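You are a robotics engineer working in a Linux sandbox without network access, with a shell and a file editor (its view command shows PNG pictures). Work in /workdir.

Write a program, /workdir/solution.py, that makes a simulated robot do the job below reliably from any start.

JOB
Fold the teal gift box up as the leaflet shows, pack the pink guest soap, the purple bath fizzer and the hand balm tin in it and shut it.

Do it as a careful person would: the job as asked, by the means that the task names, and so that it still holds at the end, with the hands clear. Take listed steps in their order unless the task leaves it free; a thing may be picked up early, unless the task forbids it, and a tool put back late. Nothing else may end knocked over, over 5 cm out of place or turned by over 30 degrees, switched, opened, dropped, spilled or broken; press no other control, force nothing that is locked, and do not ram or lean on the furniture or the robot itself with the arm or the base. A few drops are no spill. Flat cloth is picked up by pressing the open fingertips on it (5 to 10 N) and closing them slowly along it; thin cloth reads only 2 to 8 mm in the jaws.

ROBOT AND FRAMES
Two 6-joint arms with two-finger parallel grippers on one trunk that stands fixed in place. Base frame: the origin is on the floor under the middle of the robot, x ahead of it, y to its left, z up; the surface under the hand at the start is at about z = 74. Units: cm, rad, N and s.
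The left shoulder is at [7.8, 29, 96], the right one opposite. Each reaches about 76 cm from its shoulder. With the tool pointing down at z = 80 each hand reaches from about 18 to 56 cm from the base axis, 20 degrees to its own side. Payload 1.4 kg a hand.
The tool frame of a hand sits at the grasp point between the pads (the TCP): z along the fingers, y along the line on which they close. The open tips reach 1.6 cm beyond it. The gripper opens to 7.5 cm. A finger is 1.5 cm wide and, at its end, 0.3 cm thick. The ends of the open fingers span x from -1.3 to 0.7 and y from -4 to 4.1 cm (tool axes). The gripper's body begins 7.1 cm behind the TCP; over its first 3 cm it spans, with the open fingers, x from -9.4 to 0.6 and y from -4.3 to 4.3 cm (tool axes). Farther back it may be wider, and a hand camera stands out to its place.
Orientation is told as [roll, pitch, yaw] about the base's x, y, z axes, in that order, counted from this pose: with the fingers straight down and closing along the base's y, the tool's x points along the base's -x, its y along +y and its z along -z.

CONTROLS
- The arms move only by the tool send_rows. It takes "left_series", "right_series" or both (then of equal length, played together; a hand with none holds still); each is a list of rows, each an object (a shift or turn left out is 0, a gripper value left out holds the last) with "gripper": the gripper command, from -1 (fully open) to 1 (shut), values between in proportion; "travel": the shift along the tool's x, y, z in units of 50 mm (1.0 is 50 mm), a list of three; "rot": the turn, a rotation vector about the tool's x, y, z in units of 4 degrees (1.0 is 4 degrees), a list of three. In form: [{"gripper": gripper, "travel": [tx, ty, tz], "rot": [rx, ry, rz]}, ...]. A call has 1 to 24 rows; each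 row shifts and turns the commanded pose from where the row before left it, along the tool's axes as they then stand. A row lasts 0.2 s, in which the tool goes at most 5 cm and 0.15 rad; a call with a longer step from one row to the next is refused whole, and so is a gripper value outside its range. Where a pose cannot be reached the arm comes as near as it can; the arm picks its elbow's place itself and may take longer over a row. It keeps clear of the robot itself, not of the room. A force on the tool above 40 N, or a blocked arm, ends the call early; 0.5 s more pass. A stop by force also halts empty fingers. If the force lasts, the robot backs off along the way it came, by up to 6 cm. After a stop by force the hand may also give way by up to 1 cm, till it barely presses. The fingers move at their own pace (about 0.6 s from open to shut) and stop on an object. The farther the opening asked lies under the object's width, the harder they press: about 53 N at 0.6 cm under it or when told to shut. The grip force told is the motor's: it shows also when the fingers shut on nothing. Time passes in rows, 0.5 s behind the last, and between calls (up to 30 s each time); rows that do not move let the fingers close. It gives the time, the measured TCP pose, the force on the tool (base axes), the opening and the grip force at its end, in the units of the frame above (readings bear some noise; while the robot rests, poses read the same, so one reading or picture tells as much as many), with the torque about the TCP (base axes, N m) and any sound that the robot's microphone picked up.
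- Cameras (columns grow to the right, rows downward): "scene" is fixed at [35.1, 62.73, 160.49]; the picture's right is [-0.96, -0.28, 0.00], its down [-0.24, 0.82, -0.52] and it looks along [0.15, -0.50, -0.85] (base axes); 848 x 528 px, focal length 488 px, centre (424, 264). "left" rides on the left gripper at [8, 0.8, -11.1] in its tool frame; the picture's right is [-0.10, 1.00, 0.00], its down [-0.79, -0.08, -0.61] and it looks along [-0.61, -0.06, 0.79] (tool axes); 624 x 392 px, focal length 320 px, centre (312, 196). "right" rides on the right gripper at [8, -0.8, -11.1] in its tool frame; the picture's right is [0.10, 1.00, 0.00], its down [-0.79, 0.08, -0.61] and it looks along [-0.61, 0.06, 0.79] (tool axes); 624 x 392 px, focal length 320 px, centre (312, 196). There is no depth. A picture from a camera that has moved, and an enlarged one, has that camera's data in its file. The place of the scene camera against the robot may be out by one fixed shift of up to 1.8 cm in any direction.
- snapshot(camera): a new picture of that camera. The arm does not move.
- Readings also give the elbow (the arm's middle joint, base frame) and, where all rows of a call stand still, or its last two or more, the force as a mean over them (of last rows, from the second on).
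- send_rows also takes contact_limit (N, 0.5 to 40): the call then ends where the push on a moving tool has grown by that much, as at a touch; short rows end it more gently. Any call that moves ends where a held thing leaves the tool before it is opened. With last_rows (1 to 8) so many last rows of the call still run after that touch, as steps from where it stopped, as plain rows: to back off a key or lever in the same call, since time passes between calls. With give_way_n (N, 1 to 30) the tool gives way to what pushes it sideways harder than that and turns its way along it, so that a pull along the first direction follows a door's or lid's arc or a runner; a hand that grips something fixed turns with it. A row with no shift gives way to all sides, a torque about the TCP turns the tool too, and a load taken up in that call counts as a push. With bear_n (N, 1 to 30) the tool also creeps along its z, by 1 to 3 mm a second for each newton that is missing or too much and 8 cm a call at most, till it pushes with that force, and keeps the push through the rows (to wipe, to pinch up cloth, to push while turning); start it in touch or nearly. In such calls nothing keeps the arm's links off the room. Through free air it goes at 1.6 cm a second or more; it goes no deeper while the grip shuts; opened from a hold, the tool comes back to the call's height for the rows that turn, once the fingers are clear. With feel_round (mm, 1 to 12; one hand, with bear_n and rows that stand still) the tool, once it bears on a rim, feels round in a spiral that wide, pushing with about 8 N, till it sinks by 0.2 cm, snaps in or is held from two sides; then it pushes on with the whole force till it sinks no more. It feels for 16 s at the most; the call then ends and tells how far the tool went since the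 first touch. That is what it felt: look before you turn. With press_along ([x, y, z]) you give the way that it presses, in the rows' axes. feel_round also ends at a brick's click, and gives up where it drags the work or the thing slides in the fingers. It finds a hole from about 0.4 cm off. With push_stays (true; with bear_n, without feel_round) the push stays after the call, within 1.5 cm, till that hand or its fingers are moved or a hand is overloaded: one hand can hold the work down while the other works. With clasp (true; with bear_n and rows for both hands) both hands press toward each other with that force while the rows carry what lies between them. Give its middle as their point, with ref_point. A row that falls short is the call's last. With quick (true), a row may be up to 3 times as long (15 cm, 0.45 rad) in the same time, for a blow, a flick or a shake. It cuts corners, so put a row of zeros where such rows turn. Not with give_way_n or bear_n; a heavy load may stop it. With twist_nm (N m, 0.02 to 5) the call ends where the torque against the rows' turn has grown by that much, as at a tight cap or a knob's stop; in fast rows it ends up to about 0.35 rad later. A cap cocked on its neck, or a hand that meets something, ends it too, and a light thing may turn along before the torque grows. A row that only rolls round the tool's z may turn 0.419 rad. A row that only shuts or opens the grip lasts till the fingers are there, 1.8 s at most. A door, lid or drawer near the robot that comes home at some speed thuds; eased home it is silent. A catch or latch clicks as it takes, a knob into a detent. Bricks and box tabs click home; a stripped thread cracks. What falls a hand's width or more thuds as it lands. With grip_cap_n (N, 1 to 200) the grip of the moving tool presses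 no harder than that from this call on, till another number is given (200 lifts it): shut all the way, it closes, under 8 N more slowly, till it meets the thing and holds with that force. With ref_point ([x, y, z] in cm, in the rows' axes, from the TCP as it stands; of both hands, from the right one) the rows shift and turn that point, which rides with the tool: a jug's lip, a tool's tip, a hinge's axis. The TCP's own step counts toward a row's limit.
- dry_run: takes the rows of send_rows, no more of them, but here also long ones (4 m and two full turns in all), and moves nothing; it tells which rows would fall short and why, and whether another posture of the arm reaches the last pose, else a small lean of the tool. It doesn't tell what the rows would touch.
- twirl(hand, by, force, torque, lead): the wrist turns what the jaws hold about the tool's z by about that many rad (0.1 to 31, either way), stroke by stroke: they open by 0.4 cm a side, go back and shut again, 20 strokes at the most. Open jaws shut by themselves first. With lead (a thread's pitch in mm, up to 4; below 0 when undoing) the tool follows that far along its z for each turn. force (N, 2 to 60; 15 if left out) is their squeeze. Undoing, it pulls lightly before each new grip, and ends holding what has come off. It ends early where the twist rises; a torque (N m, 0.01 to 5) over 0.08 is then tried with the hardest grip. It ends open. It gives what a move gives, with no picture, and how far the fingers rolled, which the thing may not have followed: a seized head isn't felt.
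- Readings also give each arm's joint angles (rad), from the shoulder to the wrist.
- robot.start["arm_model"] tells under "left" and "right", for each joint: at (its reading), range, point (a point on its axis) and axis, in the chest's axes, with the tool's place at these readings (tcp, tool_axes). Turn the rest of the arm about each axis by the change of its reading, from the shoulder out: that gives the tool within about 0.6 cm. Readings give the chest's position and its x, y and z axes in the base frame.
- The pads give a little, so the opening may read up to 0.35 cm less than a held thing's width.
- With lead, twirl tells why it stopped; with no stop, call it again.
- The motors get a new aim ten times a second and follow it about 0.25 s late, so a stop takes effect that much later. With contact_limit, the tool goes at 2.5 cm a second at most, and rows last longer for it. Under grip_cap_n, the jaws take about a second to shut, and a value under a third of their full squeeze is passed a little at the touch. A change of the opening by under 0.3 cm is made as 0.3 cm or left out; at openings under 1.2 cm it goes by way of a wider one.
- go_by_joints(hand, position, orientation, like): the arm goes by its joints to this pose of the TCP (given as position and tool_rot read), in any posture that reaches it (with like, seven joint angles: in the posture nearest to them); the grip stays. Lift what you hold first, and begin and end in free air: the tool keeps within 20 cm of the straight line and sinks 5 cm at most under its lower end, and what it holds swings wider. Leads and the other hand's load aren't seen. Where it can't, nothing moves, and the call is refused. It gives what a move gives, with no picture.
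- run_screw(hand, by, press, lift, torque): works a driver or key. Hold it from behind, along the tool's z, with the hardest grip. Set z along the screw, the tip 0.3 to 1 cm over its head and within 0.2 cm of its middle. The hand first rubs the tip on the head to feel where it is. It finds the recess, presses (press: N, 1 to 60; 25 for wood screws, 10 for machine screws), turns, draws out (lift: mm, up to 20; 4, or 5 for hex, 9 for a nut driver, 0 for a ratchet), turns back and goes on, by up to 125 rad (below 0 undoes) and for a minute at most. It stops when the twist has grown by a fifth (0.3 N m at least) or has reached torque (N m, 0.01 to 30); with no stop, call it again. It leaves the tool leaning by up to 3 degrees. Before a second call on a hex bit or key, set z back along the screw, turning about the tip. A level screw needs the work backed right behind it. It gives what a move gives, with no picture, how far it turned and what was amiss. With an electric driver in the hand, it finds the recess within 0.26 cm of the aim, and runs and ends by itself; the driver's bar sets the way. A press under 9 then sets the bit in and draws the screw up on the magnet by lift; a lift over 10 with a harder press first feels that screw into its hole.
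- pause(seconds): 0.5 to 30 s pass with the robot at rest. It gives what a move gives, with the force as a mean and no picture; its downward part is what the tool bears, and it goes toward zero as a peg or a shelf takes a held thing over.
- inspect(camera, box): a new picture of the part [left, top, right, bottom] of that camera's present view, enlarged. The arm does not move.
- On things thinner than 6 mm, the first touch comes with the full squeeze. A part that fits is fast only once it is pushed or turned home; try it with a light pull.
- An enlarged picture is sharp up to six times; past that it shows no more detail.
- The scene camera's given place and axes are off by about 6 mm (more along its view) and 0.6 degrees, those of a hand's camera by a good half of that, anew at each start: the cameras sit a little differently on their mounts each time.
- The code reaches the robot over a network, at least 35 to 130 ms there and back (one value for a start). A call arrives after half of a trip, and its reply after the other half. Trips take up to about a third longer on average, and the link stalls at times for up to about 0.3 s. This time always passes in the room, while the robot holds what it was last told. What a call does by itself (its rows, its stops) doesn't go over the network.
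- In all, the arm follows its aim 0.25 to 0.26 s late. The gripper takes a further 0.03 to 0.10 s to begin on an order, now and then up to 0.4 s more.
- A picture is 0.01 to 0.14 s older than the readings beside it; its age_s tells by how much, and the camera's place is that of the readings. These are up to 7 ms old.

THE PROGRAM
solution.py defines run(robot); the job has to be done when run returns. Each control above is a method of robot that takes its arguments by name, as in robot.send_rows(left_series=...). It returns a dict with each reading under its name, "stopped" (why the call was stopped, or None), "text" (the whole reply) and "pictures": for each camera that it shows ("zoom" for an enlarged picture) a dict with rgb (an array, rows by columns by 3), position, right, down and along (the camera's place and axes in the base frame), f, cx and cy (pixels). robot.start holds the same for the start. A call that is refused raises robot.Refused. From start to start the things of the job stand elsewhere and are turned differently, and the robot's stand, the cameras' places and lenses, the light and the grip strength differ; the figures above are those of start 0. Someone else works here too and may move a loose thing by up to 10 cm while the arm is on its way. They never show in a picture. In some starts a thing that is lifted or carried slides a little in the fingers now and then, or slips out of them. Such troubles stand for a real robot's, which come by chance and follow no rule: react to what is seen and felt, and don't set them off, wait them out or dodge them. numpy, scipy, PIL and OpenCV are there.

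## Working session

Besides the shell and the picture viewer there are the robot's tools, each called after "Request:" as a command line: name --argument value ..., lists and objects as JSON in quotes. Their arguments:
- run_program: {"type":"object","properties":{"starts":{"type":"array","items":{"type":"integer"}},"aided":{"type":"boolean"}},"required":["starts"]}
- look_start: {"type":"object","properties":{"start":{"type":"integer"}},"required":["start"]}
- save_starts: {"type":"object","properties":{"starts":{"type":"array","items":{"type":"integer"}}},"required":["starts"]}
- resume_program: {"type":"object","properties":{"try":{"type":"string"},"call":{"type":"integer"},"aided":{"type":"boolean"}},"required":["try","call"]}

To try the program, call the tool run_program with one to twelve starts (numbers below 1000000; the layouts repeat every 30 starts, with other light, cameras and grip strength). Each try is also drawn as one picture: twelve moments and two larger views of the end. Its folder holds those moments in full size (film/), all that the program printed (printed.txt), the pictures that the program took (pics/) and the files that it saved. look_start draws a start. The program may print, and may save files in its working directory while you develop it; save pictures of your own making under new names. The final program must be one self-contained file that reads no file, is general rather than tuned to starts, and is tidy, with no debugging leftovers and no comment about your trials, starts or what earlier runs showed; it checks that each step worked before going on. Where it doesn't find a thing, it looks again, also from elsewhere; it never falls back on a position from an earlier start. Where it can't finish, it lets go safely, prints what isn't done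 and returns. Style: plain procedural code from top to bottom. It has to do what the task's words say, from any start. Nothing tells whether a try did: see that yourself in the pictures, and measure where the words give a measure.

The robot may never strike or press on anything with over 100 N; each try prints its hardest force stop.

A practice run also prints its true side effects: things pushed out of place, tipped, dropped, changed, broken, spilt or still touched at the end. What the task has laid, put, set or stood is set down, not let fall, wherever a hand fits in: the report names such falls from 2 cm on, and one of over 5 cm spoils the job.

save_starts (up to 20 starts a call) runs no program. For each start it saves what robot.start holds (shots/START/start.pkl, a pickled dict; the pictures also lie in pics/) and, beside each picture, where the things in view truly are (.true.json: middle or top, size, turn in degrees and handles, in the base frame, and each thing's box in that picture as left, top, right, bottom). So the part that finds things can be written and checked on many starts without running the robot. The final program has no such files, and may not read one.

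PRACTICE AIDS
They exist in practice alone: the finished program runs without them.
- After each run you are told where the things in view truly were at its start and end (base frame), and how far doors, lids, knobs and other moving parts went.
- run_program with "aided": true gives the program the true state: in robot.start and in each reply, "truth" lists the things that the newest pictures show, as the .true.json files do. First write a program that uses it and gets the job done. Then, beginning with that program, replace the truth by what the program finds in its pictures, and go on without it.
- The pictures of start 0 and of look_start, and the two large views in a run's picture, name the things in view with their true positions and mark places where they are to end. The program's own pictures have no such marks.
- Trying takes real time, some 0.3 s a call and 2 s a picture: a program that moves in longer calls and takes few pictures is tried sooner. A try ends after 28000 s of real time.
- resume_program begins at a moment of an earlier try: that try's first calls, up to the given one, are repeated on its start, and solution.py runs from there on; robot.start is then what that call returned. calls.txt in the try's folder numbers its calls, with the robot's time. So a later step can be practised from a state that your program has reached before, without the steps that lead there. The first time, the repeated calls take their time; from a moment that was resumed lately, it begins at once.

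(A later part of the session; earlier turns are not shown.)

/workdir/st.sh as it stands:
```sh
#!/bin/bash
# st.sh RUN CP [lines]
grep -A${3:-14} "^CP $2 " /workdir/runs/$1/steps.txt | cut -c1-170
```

Request:
run_program --starts '[60,66,70,74,77,79,75,63]' --aided true

```text
start 60: the program ran to its end; ended at 904 s after 417 calls; force stops 0; side effects: none; picture: runs/074_start60/film.png
truly, at the start (base frame, cm): teal gift box middle [43.5, 18.0, 74.1], turned -11.0 degrees; pink guest soap middle [41.5, -5.8, 75.2], turned 159.0 degrees; teal gift box inside top [43.5, 18.2, 74.3], turned -11.0 degrees; purple bath fizzer middle [43.3, -21.9, 75.1], turned -155.0 degrees; hand balm tin middle [57.3, -14.0, 75.0], turned -154.0 degrees; teal gift box left front ear middle [29.3, 9.9, 74.1], turned to -0.0 degrees (shut 90.0, open 0.0); teal gift box left side middle [31.4, 20.4, 74.1], turned to 0.0 degrees (shut 90.0, open 0.0); teal gift box front wall middle [41.4, 7.4, 74.1], turned to -0.0 degrees (shut 90.0, open 0.0); teal gift box wall top middle [40.8, 4.5, 74.1], turned to -0.0 degrees (shut 90.0, open 0.0); teal gift box inner wall middle [40.2, 1.6, 74.1], turned to -0.0 degrees (shut 90.0, open 0.0); teal gift box left back ear middle [33.6, 31.0, 74.1], turned to 0.0 degrees (shut 90.0, open 0.0); teal gift box back wall middle [45.6, 28.6, 74.1], turned to -0.0 degrees (shut 90.0, open 0.0); teal gift box right front ear middle [53.5, 5.0, 74.1], turned to -0.0 degrees (shut 90.0, open 0.0); teal gift box right side middle [55.6, 15.6, 74.1], turned to 0.0 degrees (shut 90.0, open 0.0); teal gift box left lid wing middle [36.7, 41.3, 74.1], turned to 0.0 degrees (shut 90.0, open 0.0); teal gift box right back ear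 middle [57.7, 26.1, 74.1], turned to 0.0 degrees (shut 90.0, open 0.0)
truly, at the end (base frame, cm): teal gift box left lid wing middle [32.7, -5.9, 77.1], turned to 98.9 degrees (shut 90.0, open 0.0); teal gift box left side middle [32.0, -6.4, 76.8], turned to 89.7 degrees (shut 90.0, open 0.0); teal gift box lid middle [41.6, -5.1, 79.2], turned to 94.3 degrees (shut 90.0, open 0.0); teal gift box left back ear middle [34.4, 1.7, 76.8], turned to 89.5 degrees (shut 90.0, open 0.0); teal gift box wall top middle [42.1, -13.6, 79.5], turned to 85.0 degrees (shut 90.0, open 0.0); teal gift box inner wall middle [42.1, -13.2, 76.9], turned to 94.2 degrees (shut 90.0, open 0.0); teal gift box lid flap middle [42.1, -12.8, 76.7], turned to 85.5 degrees (shut 90.0, open 0.0); teal gift box front wall middle [42.1, -13.9, 76.8], turned to 89.5 degrees (shut 90.0, open 0.0); teal gift box back wall middle [41.1, 2.5, 76.8], turned to 87.8 degrees (shut 90.0, open 0.0); teal gift box right side middle [51.3, -5.2, 76.8], turned to 89.7 degrees (shut 90.0, open 0.0)
truly, parts that move: teal gift box left front ear turns from 90 (shut) to 0 (open) degrees: -0 at the start, -78.9 to 148.3 on the way, 89.6 at the end; teal gift box left side turns from 90 (shut) to 0 (open) degrees: 0 at the start, 0 to 161.5 on the way, 89.7 at the end; teal gift box front wall turns from 90 (shut) to 0 (open) degrees: -0 at the start, -1.4 to 90.6 on the way, 89.5 at the end; teal gift box wall top turns from 90 (shut) to 0 (open) degrees: -0 at the start, -0.1 to 97 on the way, 85 at the end; teal gift box inner wall turns from 90 (shut) to 0 (open) degrees: -0 at the start, -0 to 108.2 on the way, 94.2 at the end; teal gift box left back ear turns from 90 (shut) to 0 (open) degrees: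 0 at the start, -78.9 to 158.5 on the way, 89.5 at the end; teal gift box back wall turns from 90 (shut) to 0 (open) degrees: -0 at the start, -0.5 to 90.5 on the way, 87.8 at the end; teal gift box right front ear turns from 90 (shut) to 0 (open) degrees: -0 at the start, -78.9 to 120.8 on the way, 89.6 at the end
The box is folded, packed and shut.

start 66: the program ran to its end; ended at 854 s after 406 calls; force stops 0; side effects: none; picture: runs/074_start66/film.png
truly, at the start (base frame, cm): teal gift box middle [41.8, 10.7, 74.1], turned 22.0 degrees; pink guest soap middle [35.2, -20.5, 75.2], turned 167.0 degrees; teal gift box inside top [41.7, 10.8, 74.3], turned 22.0 degrees; purple bath fizzer middle [34.1, -35.7, 75.1], turned 1.0 degrees; hand balm tin middle [60.3, -18.3, 75.0], turned -156.0 degrees; teal gift box left side middle [30.4, 6.0, 74.1], turned to 0.0 degrees (shut 90.0, open 0.0); teal gift box left back ear middle [26.3, 15.9, 74.1], turned to 0.0 degrees (shut 90.0, open 0.0); teal gift box left front ear middle [34.5, -4.0, 74.1], turned to -0.0 degrees (shut 90.0, open 0.0); teal gift box back wall middle [37.7, 20.7, 74.1], turned to -0.0 degrees (shut 90.0, open 0.0); teal gift box front wall middle [45.9, 0.7, 74.1], turned to -0.0 degrees (shut 90.0, open 0.0); teal gift box wall top middle [47.1, -2.1, 74.1], turned to -0.0 degrees (shut 90.0, open 0.0); teal gift box inner wall middle [48.2, -4.8, 74.1], turned to -0.0 degrees (shut 90.0, open 0.0); teal gift box left lid wing middle [23.2, 26.2, 74.1], turned to 0.0 degrees (shut 90.0, open 0.0); teal gift box right side middle [53.2, 15.4, 74.1], turned to 0.0 degrees (shut 90.0, open 0.0); teal gift box lid middle [33.7, 30.2, 74.1], turned to 0.0 degrees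 (shut 90.0, open 0.0); teal gift box right back ear middle [49.0, 25.3, 74.1], turned to 0.0 degrees (shut 90.0, open 0.0)
truly, at the end (base frame, cm): teal gift box left lid wing middle [31.5, -6.1, 77.2], turned to 98.5 degrees (shut 90.0, open 0.0); teal gift box left side middle [30.8, -6.5, 76.8], turned to 89.7 degrees (shut 90.0, open 0.0); teal gift box lid middle [40.4, -5.2, 79.2], turned to 94.0 degrees (shut 90.0, open 0.0); teal gift box left back ear middle [33.2, 1.5, 76.8], turned to 89.5 degrees (shut 90.0, open 0.0); teal gift box wall top middle [40.9, -13.8, 79.5], turned to 86.0 degrees (shut 90.0, open 0.0); teal gift box lid flap middle [40.9, -12.9, 76.8], turned to 85.8 degrees (shut 90.0, open 0.0); teal gift box inner wall middle [40.9, -13.4, 76.9], turned to 93.2 degrees (shut 90.0, open 0.0); teal gift box front wall middle [40.9, -14.1, 76.8], turned to 89.5 degrees (shut 90.0, open 0.0); teal gift box back wall middle [39.9, 2.3, 76.8], turned to 87.8 degrees (shut 90.0, open 0.0); teal gift box right side middle [50.1, -5.3, 76.8], turned to 89.7 degrees (shut 90.0, open 0.0)
truly, parts that move: teal gift box left side turns from 90 (shut) to 0 (open) degrees: 0 at the start, 0 to 161.6 on the way, 89.7 at the end; teal gift box left back ear turns from 90 (shut) to 0 (open) degrees: 0 at the start, -78.9 to 158.5 on the way, 89.5 at the end; teal gift box left front ear turns from 90 (shut) to 0 (open) degrees: -0 at the start, -78.9 to 149.2 on the way, 89.6 at the end; teal gift box back wall turns from 90 (shut) to 0 (open) degrees: -0 at the start, -1.1 to 90.5 on the way, 87.8 at the end; teal gift box front wall turns from 90 (shut) to 0 (open) degrees: -0 at the start, -1 to 90.5 on the way, 89.5 at the end; teal gift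 box wall top turns from 90 (shut) to 0 (open) degrees: -0 at the start, -0.1 to 97.3 on the way, 86 at the end; teal gift box inner wall turns from 90 (shut) to 0 (open) degrees: -0 at the start, -0 to 104.3 on the way, 93.2 at the end; teal gift box left lid wing turns from 90 (shut) to 0 (open) degrees: 0 at the start, 0 to 172 on the way, 98.5 at the end
The box is folded, packed and shut.

start 70: the program ran to its end; ended at 950 s after 445 calls; force stops 0; side effects: none; picture: runs/074_start70/film.png
truly, at the start (base frame, cm): teal gift box middle [40.6, 21.3, 74.1], turned 10.0 degrees; pink guest soap middle [43.9, -3.6, 75.2], turned 65.0 degrees; teal gift box inside top [40.6, 21.5, 74.3], turned 10.0 degrees; purple bath fizzer middle [33.0, -14.0, 75.1], turned -59.0 degrees; hand balm tin middle [49.2, -19.0, 75.0], turned 65.0 degrees; teal gift box left side middle [28.5, 19.2, 74.1], turned to 0.0 degrees (shut 90.0, open 0.0); teal gift box front wall middle [42.5, 10.7, 74.1], turned to -0.0 degrees (shut 90.0, open 0.0); teal gift box back wall middle [38.8, 32.0, 74.1], turned to -0.0 degrees (shut 90.0, open 0.0); teal gift box wall top middle [43.0, 7.7, 74.1], turned to -0.0 degrees (shut 90.0, open 0.0); teal gift box left front ear middle [30.4, 8.6, 74.1], turned to -0.0 degrees (shut 90.0, open 0.0); teal gift box right side middle [52.8, 23.5, 74.1], turned to 0.0 degrees (shut 90.0, open 0.0); teal gift box left back ear middle [26.7, 29.8, 74.1], turned to 0.0 degrees (shut 90.0, open 0.0); teal gift box inner wall middle [43.5, 4.8, 74.1], turned to -0.0 degrees (shut 90.0, open 0.0); teal gift box right front ear middle [54.6, 12.9, 74.1], turned to -0.0 degrees (shut 90.0, open 0.0); teal gift box right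 back ear middle [50.9, 34.1, 74.1], turned to 0.0 degrees (shut 90.0, open 0.0); teal gift box lid middle [37.0, 42.2, 74.1], turned to 0.0 degrees (shut 90.0, open 0.0)
truly, at the end (base frame, cm): teal gift box left lid wing middle [31.6, -6.1, 77.1], turned to 98.5 degrees (shut 90.0, open 0.0); teal gift box left side middle [30.8, -6.5, 76.8], turned to 89.7 degrees (shut 90.0, open 0.0); teal gift box lid middle [40.4, -5.6, 79.2], turned to 94.4 degrees (shut 90.0, open 0.0); teal gift box left back ear middle [33.6, 1.4, 76.8], turned to 89.5 degrees (shut 90.0, open 0.0); teal gift box wall top middle [40.6, -14.2, 79.5], turned to 84.2 degrees (shut 90.0, open 0.0); teal gift box inner wall middle [40.6, -13.8, 76.9], turned to 95.0 degrees (shut 90.0, open 0.0); teal gift box lid flap middle [40.6, -13.4, 76.6], turned to 85.4 degrees (shut 90.0, open 0.0); teal gift box front wall middle [40.6, -14.5, 76.8], turned to 89.5 degrees (shut 90.0, open 0.0); teal gift box back wall middle [40.3, 1.9, 76.8], turned to 87.8 degrees (shut 90.0, open 0.0); teal gift box right side middle [50.1, -6.1, 76.8], turned to 89.7 degrees (shut 90.0, open 0.0)
truly, parts that move: teal gift box left side turns from 90 (shut) to 0 (open) degrees: 0 at the start, 0 to 161.6 on the way, 89.7 at the end; teal gift box front wall turns from 90 (shut) to 0 (open) degrees: -0 at the start, -0.7 to 90.5 on the way, 89.5 at the end; teal gift box back wall turns from 90 (shut) to 0 (open) degrees: -0 at the start, -1.2 to 90.5 on the way, 87.8 at the end; teal gift box wall top turns from 90 (shut) to 0 (open) degrees: -0 at the start, -0.1 to 97 on the way, 84.2 at the end; teal gift box left front ear turns from 90 (shut) to 0 (open) degrees: -0 at the start, -78.9 to 148.1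 on the way, 89.6 at the end; teal gift box right side turns from 90 (shut) to 0 (open) degrees: 0 at the start, 0 to 161.5 on the way, 89.7 at the end; teal gift box left back ear turns from 90 (shut) to 0 (open) degrees: 0 at the start, -78.9 to 158.6 on the way, 89.5 at the end; teal gift box inner wall turns from 90 (shut) to 0 (open) degrees: -0 at the start, -0 to 108.1 on the way, 95 at the end
The box is folded, packed and shut.

start 74: the program ran to its end; ended at 967 s after 448 calls; force stops 0; side effects: none; picture: runs/074_start74/film.png
truly, at the start (base frame, cm): teal gift box middle [50.8, 25.0, 74.1], turned -18.0 degrees; pink guest soap middle [44.7, -12.1, 75.2], turned 20.0 degrees; teal gift box inside top [50.9, 25.2, 74.3], turned -18.0 degrees; purple bath fizzer middle [58.6, -16.3, 75.1], turned -147.0 degrees; hand balm tin middle [40.3, -24.5, 75.0], turned -174.0 degrees; teal gift box left front ear middle [35.8, 18.5, 74.1], turned to -0.0 degrees (shut 90.0, open 0.0); teal gift box left side middle [39.1, 28.7, 74.1], turned to 0.0 degrees (shut 90.0, open 0.0); teal gift box wall top middle [46.7, 11.8, 74.1], turned to -0.0 degrees (shut 90.0, open 0.0); teal gift box inner wall middle [45.8, 9.0, 74.1], turned to -0.0 degrees (shut 90.0, open 0.0); teal gift box front wall middle [47.6, 14.7, 74.1], turned to -0.0 degrees (shut 90.0, open 0.0); teal gift box left back ear middle [42.3, 39.0, 74.1], turned to 0.0 degrees (shut 90.0, open 0.0); teal gift box right front ear middle [59.3, 11.1, 74.1], turned to -0.0 degrees (shut 90.0, open 0.0); teal gift box back wall middle [54.1, 35.3, 74.1], turned to -0.0 degrees (shut 90.0, open 0.0); teal gift box right side middle [62.6, 21.3, 74.1], turned to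 0.0 degrees (shut 90.0, open 0.0); teal gift box left lid wing middle [46.6, 48.9, 74.1], turned to 0.0 degrees (shut 90.0, open 0.0)
truly, at the end (base frame, cm): teal gift box left lid wing middle [32.2, -6.6, 77.1], turned to 98.9 degrees (shut 90.0, open 0.0); teal gift box left side middle [31.4, -7.1, 76.8], turned to 89.7 degrees (shut 90.0, open 0.0); teal gift box left back ear middle [33.9, 0.9, 76.8], turned to 89.5 degrees (shut 90.0, open 0.0); teal gift box lid middle [41.0, -5.8, 79.1], turned to 94.6 degrees (shut 90.0, open 0.0); teal gift box wall top middle [41.5, -14.3, 79.5], turned to 84.4 degrees (shut 90.0, open 0.0); teal gift box inner wall middle [41.5, -14.0, 76.9], turned to 94.8 degrees (shut 90.0, open 0.0); teal gift box lid flap middle [41.5, -13.5, 76.6], turned to 85.2 degrees (shut 90.0, open 0.0); teal gift box front wall middle [41.5, -14.7, 76.8], turned to 89.5 degrees (shut 90.0, open 0.0); teal gift box back wall middle [40.6, 1.8, 76.8], turned to 87.8 degrees (shut 90.0, open 0.0); teal gift box right side middle [50.7, -5.9, 76.8], turned to 89.7 degrees (shut 90.0, open 0.0)
truly, parts that move: teal gift box left front ear turns from 90 (shut) to 0 (open) degrees: -0 at the start, -78.9 to 148 on the way, 89.6 at the end; teal gift box left side turns from 90 (shut) to 0 (open) degrees: 0 at the start, 0 to 161.6 on the way, 89.7 at the end; teal gift box wall top turns from 90 (shut) to 0 (open) degrees: -0 at the start, -0.1 to 97 on the way, 84.4 at the end; teal gift box inner wall turns from 90 (shut) to 0 (open) degrees: -0 at the start, -0 to 108.3 on the way, 94.8 at the end; teal gift box front wall turns from 90 (shut) to 0 (open) degrees: -0 at the start, -0.8 to 90.5 on the way, 89.5 at the end; teal gift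 box left back ear turns from 90 (shut) to 0 (open) degrees: 0 at the start, -78.9 to 159.4 on the way, 89.5 at the end; teal gift box right front ear turns from 90 (shut) to 0 (open) degrees: -0 at the start, -78.9 to 120.5 on the way, 89.6 at the end; teal gift box back wall turns from 90 (shut) to 0 (open) degrees: -0 at the start, -1.4 to 90.5 on the way, 87.8 at the end
Trouble with the tin: it isn't in the fingers.
The box is folded, packed and shut.

start 77: the program ran to its end; ended at 893 s after 413 calls; force stops 0; side effects: none; picture: runs/074_start77/film.png
truly, at the start (base frame, cm): teal gift box middle [45.2, 3.5, 74.1], turned 33.0 degrees; pink guest soap middle [30.5, -16.9, 75.2], turned -63.0 degrees; teal gift box inside top [45.1, 3.6, 74.3], turned 33.0 degrees; purple bath fizzer middle [30.9, -26.8, 75.1], turned 47.0 degrees; hand balm tin middle [64.7, -18.5, 75.0], turned 150.0 degrees; teal gift box left back ear middle [29.0, 5.7, 74.1], turned to 0.0 degrees (shut 90.0, open 0.0); teal gift box left lid wing middle [24.1, 15.3, 74.1], turned to 0.0 degrees (shut 90.0, open 0.0); teal gift box left side middle [34.9, -3.3, 74.1], turned to 0.0 degrees (shut 90.0, open 0.0); teal gift box back wall middle [39.3, 12.5, 74.1], turned to -0.0 degrees (shut 90.0, open 0.0); teal gift box lid middle [33.7, 21.2, 74.1], turned to 0.0 degrees (shut 90.0, open 0.0); teal gift box left front ear middle [40.8, -12.3, 74.1], turned to -0.0 degrees (shut 90.0, open 0.0); teal gift box lid flap middle [28.3, 29.4, 74.1], turned to 0.0 degrees (shut 90.0, open 0.0); teal gift box right back ear middle [49.7, 19.2, 74.1], turned to 0.0 degrees (shut 90.0, open 0.0); teal gift box front wall middle [51.1, -5.6, 74.1], turned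 to -0.0 degrees (shut 90.0, open 0.0); teal gift box right lid wing middle [42.9, 27.6, 74.1], turned to 0.0 degrees (shut 90.0, open 0.0); teal gift box wall top middle [52.8, -8.1, 74.1], turned to -0.0 degrees (shut 90.0, open 0.0)
truly, at the end (base frame, cm): teal gift box left lid wing middle [31.9, -6.7, 77.1], turned to 98.3 degrees (shut 90.0, open 0.0); teal gift box left side middle [31.1, -7.1, 76.8], turned to 89.7 degrees (shut 90.0, open 0.0); teal gift box lid middle [40.8, -6.2, 79.1], turned to 94.6 degrees (shut 90.0, open 0.0); teal gift box left back ear middle [33.9, 0.8, 76.8], turned to 89.7 degrees (shut 90.0, open 0.0); teal gift box wall top middle [41.0, -14.7, 79.5], turned to 85.0 degrees (shut 90.0, open 0.0); teal gift box inner wall middle [40.9, -14.4, 76.9], turned to 94.2 degrees (shut 90.0, open 0.0); teal gift box lid flap middle [40.9, -13.9, 76.6], turned to 85.2 degrees (shut 90.0, open 0.0); teal gift box front wall middle [41.0, -15.1, 76.8], turned to 89.5 degrees (shut 90.0, open 0.0); teal gift box back wall middle [40.6, 1.4, 76.8], turned to 87.8 degrees (shut 90.0, open 0.0); teal gift box right side middle [50.4, -6.7, 76.8], turned to 89.7 degrees (shut 90.0, open 0.0)
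truly, parts that move: teal gift box left back ear turns from 90 (shut) to 0 (open) degrees: 0 at the start, -78.9 to 158.4 on the way, 89.7 at the end; teal gift box left lid wing turns from 90 (shut) to 0 (open) degrees: 0 at the start, 0 to 172 on the way, 98.3 at the end; teal gift box left side turns from 90 (shut) to 0 (open) degrees: 0 at the start, 0 to 161.6 on the way, 89.7 at the end; teal gift box back wall turns from 90 (shut) to 0 (open) degrees: -0 at the start, -0.9 to 90.5 on the way, 87.8 at the end; teal gift box lid turns from 90 (shut) to 0 (open) degrees: 0 at the start, -1 to 94.7 on the way, 94.6 at the end; teal gift box left front ear turns from 90 (shut) to 0 (open) degrees: -0 at the start, -78.9 to 148.4 on the way, 89.6 at the end; teal gift box lid flap turns from 90 (shut) to 0 (open) degrees: 0 at the start, 0 to 126.7 on the way, 85.2 at the end; teal gift box right back ear turns from 90 (shut) to 0 (open) degrees: 0 at the start, -78.9 to 115.1 on the way, 89.6 at the end
The box is folded, packed and shut.

start 79: the program ran to its end; ended at 967 s after 454 calls; force stops 0; side effects: none; picture: runs/074_start79/film.png
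truly, at the start (base frame, cm): teal gift box middle [44.6, 3.5, 74.1], turned 31.0 degrees; pink guest soap middle [63.0, -29.8, 75.2], turned 112.0 degrees; teal gift box inside top [44.6, 3.6, 74.3], turned 31.0 degrees; purple bath fizzer middle [37.5, -24.0, 75.1], turned -78.0 degrees; hand balm tin middle [50.2, -27.7, 75.0], turned 166.0 degrees; teal gift box left back ear middle [28.6, 6.4, 74.1], turned to 0.0 degrees (shut 90.0, open 0.0); teal gift box back wall middle [39.1, 12.8, 74.1], turned to -0.0 degrees (shut 90.0, open 0.0); teal gift box left side middle [34.1, -2.8, 74.1], turned to 0.0 degrees (shut 90.0, open 0.0); teal gift box left lid wing middle [24.0, 16.1, 74.1], turned to 0.0 degrees (shut 90.0, open 0.0); teal gift box lid middle [33.8, 21.6, 74.1], turned to -0.0 degrees (shut 90.0, open 0.0); teal gift box left front ear middle [39.6, -12.0, 74.1], turned to -0.0 degrees (shut 90.0, open 0.0); teal gift box right back ear middle [49.7, 19.0, 74.1], turned to 0.0 degrees (shut 90.0, open 0.0); teal gift box front wall middle [50.2, -5.8, 74.1], turned to -0.0 degrees (shut 90.0, open 0.0); teal gift box right side middle [55.2, 9.8, 74.1], turned to 0.0 degrees (shut 90.0, open 0.0); teal gift box right lid wing middle [43.3, 27.7, 74.1], turned to 0.0 degrees (shut 90.0, open 0.0); teal gift box lid flap middle [28.8, 30.1, 74.1], turned to 0.0 degrees (shut 90.0, open 0.0)
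truly, at the end (base frame, cm): teal gift box left lid wing middle [32.4, -4.5, 77.1], turned to 97.8 degrees (shut 90.0, open 0.0); teal gift box left side middle [31.7, -5.0, 76.8], turned to 89.7 degrees (shut 90.0, open 0.0); teal gift box lid middle [41.3, -3.7, 79.1], turned to 94.6 degrees (shut 90.0, open 0.0); teal gift box wall top middle [41.8, -12.2, 79.5], turned to 86.0 degrees (shut 90.0, open 0.0); teal gift box left back ear middle [34.1, 3.0, 76.8], turned to 89.7 degrees (shut 90.0, open 0.0); teal gift box inner wall middle [41.8, -11.8, 76.9], turned to 93.2 degrees (shut 90.0, open 0.0); teal gift box lid flap middle [41.8, -11.4, 76.6], turned to 85.1 degrees (shut 90.0, open 0.0); teal gift box front wall middle [41.8, -12.5, 76.8], turned to 89.5 degrees (shut 90.0, open 0.0); teal gift box back wall middle [40.8, 3.9, 76.8], turned to 87.8 degrees (shut 90.0, open 0.0); teal gift box right side middle [51.0, -3.8, 76.8], turned to 89.7 degrees (shut 90.0, open 0.0)
truly, parts that move: teal gift box left back ear turns from 90 (shut) to 0 (open) degrees: 0 at the start, -78.9 to 155.2 on the way, 89.7 at the end; teal gift box back wall turns from 90 (shut) to 0 (open) degrees: -0 at the start, -1.3 to 90.5 on the way, 87.8 at the end; teal gift box left side turns from 90 (shut) to 0 (open) degrees: 0 at the start, 0 to 161.5 on the way, 89.7 at the end; teal gift box left lid wing turns from 90 (shut) to 0 (open) degrees: 0 at the start, 0 to 171.4 on the way, 97.8 at the end; teal gift box lid turns from 90 (shut) to 0 (open) degrees: -0 at the start, -1.1 to 94.7 on the way, 94.6 at the end; teal gift box left front ear turns from 90 (shut) to 0 (open) degrees: -0 at the start, -78.9 to 150.3 on the way, 89.6 at the end; teal gift box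 right back ear turns from 90 (shut) to 0 (open) degrees: 0 at the start, -78.9 to 116.6 on the way, 89.7 at the end; teal gift box front wall turns from 90 (shut) to 0 (open) degrees: -0 at the start, -0.8 to 90.5 on the way, 89.5 at the end
Trouble with starting a crease of the lid: stopped in row 11 (right hand): the held thing left the tool; the commanded pose is now the measured one.
The box is folded, packed and shut.

start 75: the program ran to its end; ended at 398 s after 193 calls; force stops 0; side effects: none; picture: runs/074_start75/film.png
truly, at the start (base frame, cm): teal gift box middle [49.4, 32.4, 74.1], turned 151.0 degrees; pink guest soap middle [51.5, -7.3, 75.2], turned -18.0 degrees; teal gift box inside top [49.3, 32.3, 74.3], turned 151.0 degrees; purple bath fizzer middle [55.6, -17.1, 75.1], turned 145.0 degrees; hand balm tin middle [67.4, 4.8, 75.0], turned 108.0 degrees; teal gift box right lid wing middle [29.2, 19.0, 74.1], turned to 0.0 degrees (shut 90.0, open 0.0); teal gift box right back ear middle [33.4, 28.9, 74.1], turned to 0.0 degrees (shut 90.0, open 0.0); teal gift box lid middle [39.2, 13.9, 74.1], turned to -0.0 degrees (shut 90.0, open 0.0); teal gift box back wall middle [44.2, 22.9, 74.1], turned to -0.0 degrees (shut 90.0, open 0.0); teal gift box right side middle [38.6, 38.4, 74.1], turned to 0.0 degrees (shut 90.0, open 0.0); teal gift box lid flap middle [34.4, 5.3, 74.1], turned to 0.0 degrees (shut 90.0, open 0.0); teal gift box left lid wing middle [48.9, 8.2, 74.1], turned to 0.0 degrees (shut 90.0, open 0.0); teal gift box left back ear middle [55.0, 17.1, 74.1], turned to 0.0 degrees (shut 90.0, open 0.0); teal gift box right front ear middle [43.8, 47.8, 74.1], turned to -0.0 degrees (shut 90.0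, open 0.0); teal gift box left side middle [60.2, 26.5, 74.1], turned to -0.0 degrees (shut 90.0, open 0.0); teal gift box front wall middle [54.6, 41.9, 74.1], turned to -0.0 degrees (shut 90.0, open 0.0)
truly, at the end (base frame, cm): teal gift box middle [49.4, 10.4, 74.2], turned 19.0 degrees; pink guest soap middle [38.6, -37.8, 75.2], turned -1.0 degrees; teal gift box inside top [49.3, 10.6, 74.3], turned 19.0 degrees; purple bath fizzer middle [47.9, -37.9, 75.1], turned 138.0 degrees; hand balm tin middle [55.7, -37.7, 75.0], turned 94.0 degrees; teal gift box left lid wing middle [31.8, 27.2, 74.2], turned to 0.0 degrees (shut 90.0, open 0.0); teal gift box left back ear middle [34.3, 16.7, 74.2], turned to 0.1 degrees (shut 90.0, open 0.0); teal gift box left front ear middle [41.1, -3.7, 74.2], turned to 0.0 degrees (shut 90.0, open 0.0); teal gift box lid middle [42.6, 30.4, 74.2], turned to -0.0 degrees (shut 90.0, open 0.0); teal gift box left side middle [37.7, 6.5, 74.1], turned to -0.0 degrees (shut 90.0, open 0.0); teal gift box back wall middle [45.9, 20.7, 74.2], turned to -0.0 degrees (shut 90.0, open 0.0); teal gift box lid flap middle [39.4, 39.8, 74.2], turned to 0.0 degrees (shut 90.0, open 0.0); teal gift box front wall middle [52.8, 0.2, 74.2], turned to 0.0 degrees (shut 90.0, open 0.0); teal gift box wall top middle [53.8, -2.7, 74.2], turned to -0.0 degrees (shut 90.0, open 0.0); teal gift box inner wall middle [54.7, -5.4, 74.2], turned to -0.0 degrees (shut 90.0, open 0.0); teal gift box right lid wing middle [53.1, 34.4, 74.2], turned to 0.0 degrees (shut 90.0, open 0.0)
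truly, parts that move: teal gift box right lid wing turns from 90 (shut) to 0 (open) degrees: 0 at the start, 0 to 0 on the way, 0 at the end; teal gift box right back ear turns from 90 (shut) to 0 (open) degrees: 0 at the start, 0 to 0 on the way, 0 at the end; teal gift box lid turns from 90 (shut) to 0 (open) degrees: -0 at the start, -0 to -0 on the way, -0 at the end; teal gift box back wall turns from 90 (shut) to 0 (open) degrees: -0 at the start, -0 to -0 on the way, -0 at the end; teal gift box right side turns from 90 (shut) to 0 (open) degrees: 0 at the start, 0 to 0 on the way, -0 at the end; teal gift box lid flap turns from 90 (shut) to 0 (open) degrees: 0 at the start, 0 to 0 on the way, 0 at the end; teal gift box left lid wing turns from 90 (shut) to 0 (open) degrees: 0 at the start, 0 to 0 on the way, 0 at the end; teal gift box left back ear turns from 90 (shut) to 0 (open) degrees: 0 at the start, 0 to 0.1 on the way, 0.1 at the end
Trouble with starting a side's crease: the finger missed the card's edge.
Trouble with starting a side's crease: the finger missed the card's edge.
Trouble with starting a side's crease: the finger missed the card's edge.
Trouble with starting a side's crease: the finger missed the card's edge.
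Stopped, since starting a side's crease didn't work. Not done: the side walls, the ears, the front wall, the lid's creases, packing, shutting the box.

start 63: the program ran to its end; ended at 917 s after 433 calls; force stops 1, the hardest at 40 N; side effects: none; picture: runs/074_start63/film.png
truly, at the start (base frame, cm): teal gift box middle [48.8, 18.4, 74.1], turned 22.0 degrees; pink guest soap middle [57.4, -26.8, 75.2], turned -153.0 degrees; teal gift box inside top [48.7, 18.6, 74.3], turned 22.0 degrees; purple bath fizzer middle [56.6, -13.9, 75.1], turned 150.0 degrees; hand balm tin middle [66.9, -18.8, 75.0], turned 170.0 degrees; teal gift box left side middle [37.4, 13.8, 74.1], turned to 0.0 degrees (shut 90.0, open 0.0); teal gift box left back ear middle [33.4, 23.8, 74.1], turned to 0.0 degrees (shut 90.0, open 0.0); teal gift box left front ear middle [41.4, 3.9, 74.1], turned to -0.0 degrees (shut 90.0, open 0.0); teal gift box back wall middle [44.8, 28.5, 74.1], turned to -0.0 degrees (shut 90.0, open 0.0); teal gift box left lid wing middle [30.4, 34.2, 74.1], turned to 0.0 degrees (shut 90.0, open 0.0); teal gift box front wall middle [52.8, 8.4, 74.1], turned to -0.0 degrees (shut 90.0, open 0.0); teal gift box wall top middle [54.0, 5.6, 74.1], turned to -0.0 degrees (shut 90.0, open 0.0); teal gift box lid middle [40.9, 38.0, 74.1], turned to -0.0 degrees (shut 90.0, open 0.0); teal gift box inner wall middle [55.0, 2.9, 74.1], turned to -0.0 degrees (shut 90.0, open 0.0); teal gift box right side middle [60.2, 23.0, 74.1], turned to 0.0 degrees (shut 90.0, open 0.0); teal gift box right back ear middle [56.2, 33.0, 74.1], turned to 0.0 degrees (shut 90.0, open 0.0)
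truly, at the end (base frame, cm): teal gift box left lid wing middle [34.5, -7.1, 77.4], turned to 98.9 degrees (shut 90.0, open 0.0); teal gift box left side middle [33.7, -7.5, 76.8], turned to 89.5 degrees (shut 90.0, open 0.0); teal gift box left back ear middle [36.4, 0.4, 76.8], turned to 89.5 degrees (shut 90.0, open 0.0); teal gift box lid middle [43.4, -6.5, 79.5], turned to 92.3 degrees (shut 90.0, open 0.0); teal gift box wall top middle [43.6, -15.1, 79.5], turned to 82.8 degrees (shut 90.0, open 0.0); teal gift box lid flap middle [43.6, -14.2, 77.2], turned to 87.4 degrees (shut 90.0, open 0.0); teal gift box inner wall middle [43.6, -14.7, 76.9], turned to 96.4 degrees (shut 90.0, open 0.0); teal gift box front wall middle [43.6, -15.4, 76.8], turned to 89.5 degrees (shut 90.0, open 0.0); teal gift box back wall middle [43.1, 1.1, 76.8], turned to 87.7 degrees (shut 90.0, open 0.0); teal gift box right side middle [53.0, -6.9, 76.8], turned to 89.5 degrees (shut 90.0, open 0.0)
truly, parts that move: teal gift box left side turns from 90 (shut) to 0 (open) degrees: 0 at the start, -2.7 to 161.6 on the way, 89.5 at the end; teal gift box left back ear turns from 90 (shut) to 0 (open) degrees: 0 at the start, -78.9 to 147.9 on the way, 89.5 at the end; teal gift box left front ear turns from 90 (shut) to 0 (open) degrees: -0 at the start, -78.9 to 152.5 on the way, 89.6 at the end; teal gift box back wall turns from 90 (shut) to 0 (open) degrees: -0 at the start, -0.6 to 90.5 on the way, 87.7 at the end; teal gift box left lid wing turns from 90 (shut) to 0 (open) degrees: 0 at the start, 0 to 172 on the way, 98.9 at the end; teal gift box front wall turns from 90 (shut) to 0 (open) degrees: -0 at the start, -1.1 to 90.7 on the way, 89.5 at the end; teal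 gift box wall top turns from 90 (shut) to 0 (open) degrees: -0 at the start, -0.1 to 97.1 on the way, 82.8 at the end; teal gift box lid turns from 90 (shut) to 0 (open) degrees: -0 at the start, -0.4 to 92.4 on the way, 92.3 at the end
Trouble with the fizzer: it isn't in the fingers.
Trouble with the front wall: stopped in row 6 (right hand): the force on the tool passed its limit at 40 N (the readings are from after the stop); the commanded pose is now the measured one.
The box is folded, packed and shut.
```

```bash
cd /workdir && ./sm.sh
```

```text
== 074_start60
  box [43.5 17.8] -12 off [0. -0.2 -1.2] edge 25.8 4.5
   7.1@391 !! The box is folded, packed and shut.
   strokes 2 agmin 0.93 side-=92/92 side+=94/92 be+=83/81 fe-=80/81 fe+=81/81 be-=87/83 front=89/90 back=29/30 wing-=101/99 wing+=102/100 flap=60/58 back=88/88 lid=92/94 flap=86/86
== 074_start63
  box [48.5 19.6] 23 off [-0.3 1.2 1.4] edge 32.4 5.0
   1.0@34 !! Trouble with the fizzer: it isn't in the fingers.
   4.2@219  STOP 481.9 stopped in row 6 (right hand): the force on the tool passed its limit at 40 N (the readings are from after the stop)
   4.2@219 !! Trouble with the front wall: stopped in row 6 (right hand): the force on the tool passed its limit at 40 N (the readings are from after the stop)
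   7.1@407 !! The box is folded, packed and shut.
   strokes 2 agmin 0.97 side-=91/91 side+=94/92 be+=82/81 fe-=79/82 fe+=82/81 be-=82/81 front=8/9 front=91/90 back=31/28 wing-=101/99 wing+=100/100 flap=63/56 back=89/88 lid=92/92 flap=61/87
== 074_start66
  box [42.6 10.4] 22 off [0.8 -0.3 0.3] edge 19.8 -3.0
   7.1@380 !! The box is folded, packed and shut.
   strokes 0 agmin 0.92 side-=90/91 side+=96/92 be+=83/80 fe-=79/81 fe+=79/81 be-=84/83 front=91/90 back=29/28 wing-=101/99 wing+=104/100 flap=60/57 back=91/88 lid=92/94 flap=56/86
== 074_start70
  box [40.6 22.5] 12 off [0. 1.2 1.9] edge 23.8 5.0
   7.1@419 !! The box is folded, packed and shut.
   strokes 4 agmin 0.9 side-=92/92 side+=93/92 be+=83/80 fe-=80/81 fe+=81/82 be-=87/84 front=89/90 back=28/28 wing-=100/99 wing+=102/100 flap=69/60 back=88/88 lid=92/94 flap=86/85
== 074_start74
  box [51.3 25.3] -17 off [0.5 0.3 0.7] edge 23.3 -4.0
   1.0@34 !! Trouble with the tin: it isn't in the fingers.
   7.1@422 !! The box is folded, packed and shut.
   strokes 4 agmin 0.95 side-=90/92 side+=94/92 be+=83/80 fe-=80/81 fe+=82/81 be-=88/83 front=90/90 back=30/28 wing-=100/99 wing+=104/99 flap=66/58 back=88/88 lid=92/95 flap=86/85
== 074_start75
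  box [49.1 32.9] 152 off [-0.3 0.5 1.2] edge 30.8 -3.0
   2.1@141 !! Trouble with starting a side's crease: the finger missed the card's edge.
   2.1@141 !! Trouble with starting a side's crease: the finger missed the card's edge.
   2.1@141 !! Trouble with starting a side's crease: the finger missed the card's edge.
   2.1@141 !! Trouble with starting a side's crease: the finger missed the card's edge.
   2.1@141 !! Stopped, since starting a side's crease didn't work. Not done: the side walls, the ears, the front wall, the lid's creases, packing, shutting the b
   strokes 9 agmin 0.98 
== 074_start77
   0  MISS right 0.5 [0.51, 0.81, 1.24, 1.45, 1.36, 0.47] transit:11<survey:13
  box [45.6 4.4] 35 off [0.4 0.9 1.6] edge 20.0 0.0
   7.1@387 !! The box is folded, packed and shut.
   strokes 1 agmin 0.94 side-=90/91 side+=95/92 be+=83/81 fe-=81/81 fe+=80/81 be-=85/83 front=90/90 back=29/29 wing-=100/99 wing+=102/99 flap=63/60 back=91/88 lid=92/95 flap=56/85
== 074_start79
  box [44.6 2.9] 30 off [-0. -0.6 -0.9] edge 27.3 0.5
   5.2@269  SOUND 605.7 heard: thud
   5.2@269  STOP 605.7 stopped in row 11 (right hand): the held thing left the tool
   5.2@269  MISS right 0.7 [0.96, 0.64, 0.79, 1.51, 1.52, -0.39] retreat:2<stand_clear:8
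   5.2@269 !! Trouble with starting a crease of the lid: stopped in row 11 (right hand): the held thing left the tool
   7.1@427 !! The box is folded, packed and shut.
   strokes 3 agmin 0.96 side-=91/91 side+=95/92 be+=84/81 fe-=79/82 fe+=83/81 be-=84/82 front=91/90 back=29/29 wing-=101/99 wing+=104/99 flap=60/58 back=92/88 lid=92/95 flap=56/85
```

```bash
cd /workdir && ./st.sh 074_start75 2.1 30; ./st.sh 074_start63 4.2 12; ./st.sh 074_start79 5.2 14; grep -B8 -A2 "in the fingers" runs/074_start63/steps.txt runs/074_start74/steps.txt -h | cut -c1-170
```

```text
CP 2.1 call 141 t299 starting a side's crease
 306 hold_down:8 R[-11.6 -0.8 0.4] F[0.1 -0. -12.3] box[0.2 0.1] 1 t0 
 312 catch_edge:9 L[17. 2.2 0.9] F[1.2 -1.3 -5.9] box[0.2 0.1] 1 t0 
 313 catch_edge:13 L[13.1 2.5 0.6] F[-1.3 -0.5 -3.7] box[0.2 0.1] 1 t0 
 314 catch_edge:16 L[11.7 2.7 0.5] F[-2.5 -0.1 -2.9] box[0.2 0.1] 1 t0 
 317 retreat:2 R[-11.9 -3.4 7.4] F[-0.1 -0.1 1.6] box[0.2 0.1] 1 t0 
 319 retreat:2 L[11.9 7. 7.] F[-0.9 0.4 1.6] box[0.2 0.1] 1 t0 
 look154 [49.3 10.7] 20 ag0.99 err[-0.3 -0.1] -0.5
!! Trouble with starting a side's crease: the finger missed the card's edge.
 331 hold_down:8 R[-11.6 -1. 0.4] F[-0.1 -0.1 -12.4] box[0.3 0.1] 0 t0 
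 336 catch_edge:9 L[17.1 2.3 1.] F[1.4 -1.5 -6.3] box[0.3 0.1] 0 t0 
 338 catch_edge:13 L[13.3 2.6 0.6] F[-1.6 -0.3 -3.1] box[0.3 0.1] 0 t0 
 339 catch_edge:16 L[12.3 2.6 0.6] F[-2.8 0. -2.4] box[0.3 0.1] 0 t0 
 341 retreat:2 R[-11.9 -3.6 7.2] F[-0.1 -0.1 1.9] box[0.3 0.1] 0 t0 
 343 retreat:2 L[12.3 7.1 7.] F[-0.2 -0.2 0.3] box[0.3 0.1] 0 t0 
 look167 [49.4 10.7] 20 ag0.99 err[-0.2 -0.1] -0.5
!! Trouble with starting a side's crease: the finger missed the card's edge.
 355 hold_down:8 R[-11.5 -0.9 0.4] F[-0. -0.1 -12.3] box[0.2 0.1] 0 t0 
 361 catch_edge:9 L[17. 2.4 0.9] F[1.7 -1.6 -6.3] box[0.2 0.1] 0 t0 
 362 catch_edge:13 L[13.3 2.8 0.6] F[-1.1 -0.6 -4.1] box[0.2 0.1] 0 t0 
 364 catch_edge:16 L[12.2 2.8 0.6] F[-2.8 -0. -2.7] box[0.2 0.1] 0 t0 
 366 retreat:2 R[-12. -3.3 7.] F[-0.4 -0.5 3.] box[0.2 0.1] 0 t0 
 368 retreat:2 L[12.2 7.2 6.8] F[-0.5 0.1 1.6] box[0.2 0.1] 0 t0 
 look180 [49.3 10.7] 20 ag0.99 err[-0.3 -0.1] -0.6
!! Trouble with starting a side's crease: the finger missed the card's edge.
 380 hold_down:8 R[-11.7 -1. 0.3] F[0.1 -0. -12.2] box[0.3 0.1] 1 t0 
 385 catch_edge:9 L[16.9 2.3 0.9] F[1.2 -1.3 -6.2] box[0.3 0.1] 1 t0 
 387 catch_edge:13 L[13.2 2.6 0.6] F[-1.3 -0.5 -3.6] box[0.3 0.1] 1 t0 
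 388 catch_edge:16 L[12. 2.7 0.7] F[-2.8 -0.1 -2.8] box[0.3 0.1] 1 t0 
 391 retreat:2 R[-12.1 -3.5 7.1] F[-0.2 -0.2 2.4] box[0.3 0.1] 1 t0 
 393 retreat:2 L[12.1 7. 6.9] F[-0.4 0.2 1.3] box[0.3 0.1] 1 t0 
CP 4.2 call 219 t469 the front wall
 477 hold_down:8 L[2. 2.1 0.5] F[0.4 -0.6 -22.5] box[-0.1 0.] -1 t0 front=7
 STOP 481.9 stopped in row 6 (right hand): the force on the tool passed its limit at 40 N (the readings are from after the stop); the commanded pose is now the measured o
 482 raise_front:14 R[1.1 -21.4 0.3] F[0. 0.3 -0.3] box[-0.1 -0.1] -1 t0 
 486 retreat:2 R[0.1 -24. 7.9] F[-0.1 -0.2 1.] box[-0.1 1.1] -1 t0 front=9
 488 retreat:2 L[2.2 7.2 6.2] F[0.1 0.4 1.4] box[-0.1 1.1] -1 t0 
 491 retreat:2 L[2.3 12.4 12.] F[0.3 0.1 0.8] box[-0.1 1.1] -1 t0 
 look234 [41.3 -5.] -18 ag0.99 err[0.1 -0.] -0.2 front=8/9 top=4/0 inner=0/0
!! Trouble with the front wall: stopped in row 6 (right hand): the force on the tool passed its limit at 40 N (the readings are from after the stop); the commanded pose i
 503 hold_down:8 L[1.7 1.9 0.5] F[0.4 -0.5 -22.3] box[-0.1 0.] 0 t0 
 512 raise_front:14 R[-1.5 -8.6 8.4] F[-1. 2. -1.5] box[0. 0.1] 0 t0 side-=85 fe-=89 front=86 top=6 inner=5 side+=84 fe+=89
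 515 raise_front:19 R[-1.5 -11.7 8.6] F[1.1 2.3 0.3] box[0. 0.1] 0 t0 fe-=93 front=91 fe+=92
 518 raise_front:22 R[-1.8 -5.2 5.1] F[-0.8 0. -7.5] box[0. 0.1] 0 t0 side-=89 fe-=89 front=85 top=90 inner=12 side+=89 fe+=89
CP 5.2 call 269 t586 starting a crease of the lid
 594 hold_down:8 L[-0.2 30.8 0.1] F[-0.1 0.3 -14.6] box[0.3 0.1] 0 t0 wing+=8
 600 pinch:3 R[-10.1 3. 3.9] F[0.2 1.8 -1.7] box[0.3 0.1] 0 t0 
 grip right 0.24
 SOUND 605.7 heard: thud
 STOP 605.7 stopped in row 11 (right hand): the held thing left the tool; the commanded pose is now the measured one
 606 break_crease:6 R[-9.7 10.5 19.] F[-0.1 -0.1 0.1] box[-0. -0.3] -1 t0 flap=7
 MISS right 0.7 [0.96, 0.64, 0.79, 1.51, 1.52, -0.39] retreat:2<stand_clear:8
 610 retreat:2 R[-9.9 9. 26.4] F[-0. -0.1 1.] box[-0. -0.3] -1 t0 
 612 retreat:2 L[-0.4 34.6 6.6] F[-0.3 0.5 1.3] box[0.1 -0.4] -1 t0 
 look284 [38.1 -6.9] -14 ag0.98 err[-0.2 0.1] -0.4
!! Trouble with starting a crease of the lid: stopped in row 11 (right hand): the held thing left the tool; the commanded pose is now the measured one.
 625 hold_down:8 L[0. 30.7 0.] F[-0.5 0.4 -14.6] box[0.2 -0.1] 0 t0 flap=0
 630 pinch:3 R[-9.6 3. 3.8] F[0.4 1.7 -2.1] box[0.2 -0.1] 0 t0 
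 grip right 0.24
 82 carry:10 R[-28.9 -50.2 0.9] F[0.7 -0.3 -3.2] box[0. -0.] 0 t0 
 84 carry:15 R[-28.9 -50.3 5.] F[-0.5 0.4 1.8] box[0. -0.] 0 t0 
 thing48 soap (array([41. , -37.9]), 0, 1551) err [-0.9 -0.4 0.6]
 thing48 fizzer None err None
 thing48 tin None err None
 thing50 fizzer (array([56.9, -12.8]), 0, 3986) err [-0.2 -0.2 0.]
 95 carry:6 R[-4.4 -33.1 2.4] F[2.1 -0.3 -5.1] box[0. -0.] 0 t0 
 grip right 0.0
!! Trouble with the fizzer: it isn't in the fingers.
 103 retreat:2 R[-6.7 -32.3 9.] F[-1. -0. 1.7] box[0. -0.] 0 t0 
 look57 [48.4 19.5] 23 ag0.99 err[-0.1 0.] -0.3
--
box [51.3 25.3] -17 off [0.5 0.3 0.7] edge 23.3 -4.0 dq [-1.1 0. -0.2 -0.5 -2. -2.] [-0.7 0.4 0.3 -1. -1.1 0.5] misfit 1.9 12 [-4. 23.2 121.4] [86. -46.8 19.4]
CP 1.0 call 34 t62 clear_table
 thing36 soap (array([43.8, -12.3]), 22, 1424) err [-1.8 -0.5 1.3]
 thing36 fizzer (array([57.5, -16.3]), 0, 488) err [-2.1 -0.4 -0.]
 thing36 tin (array([40.2, -24.5]), 0, 801) err [-1.2 -0.2 -0.]
 thing38 tin (array([40.3, -24.7]), 0, 4721) err [-1.1 -0.4 -0.]
 70 carry:6 R[4.6 -50.8 1.] F[0.3 -0.1 -2.] box[-0. 0.] 0 t0 
 grip right 0.0
!! Trouble with the tin: it isn't in the fingers.
 78 retreat:2 R[3. -51.7 8.3] F[-0.1 0.1 1.3] box[-0. 0.] 0 t0 
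 look45 [51. 25.1] -18 ag0.97 err[-0.2 -0.3] -0.3
```

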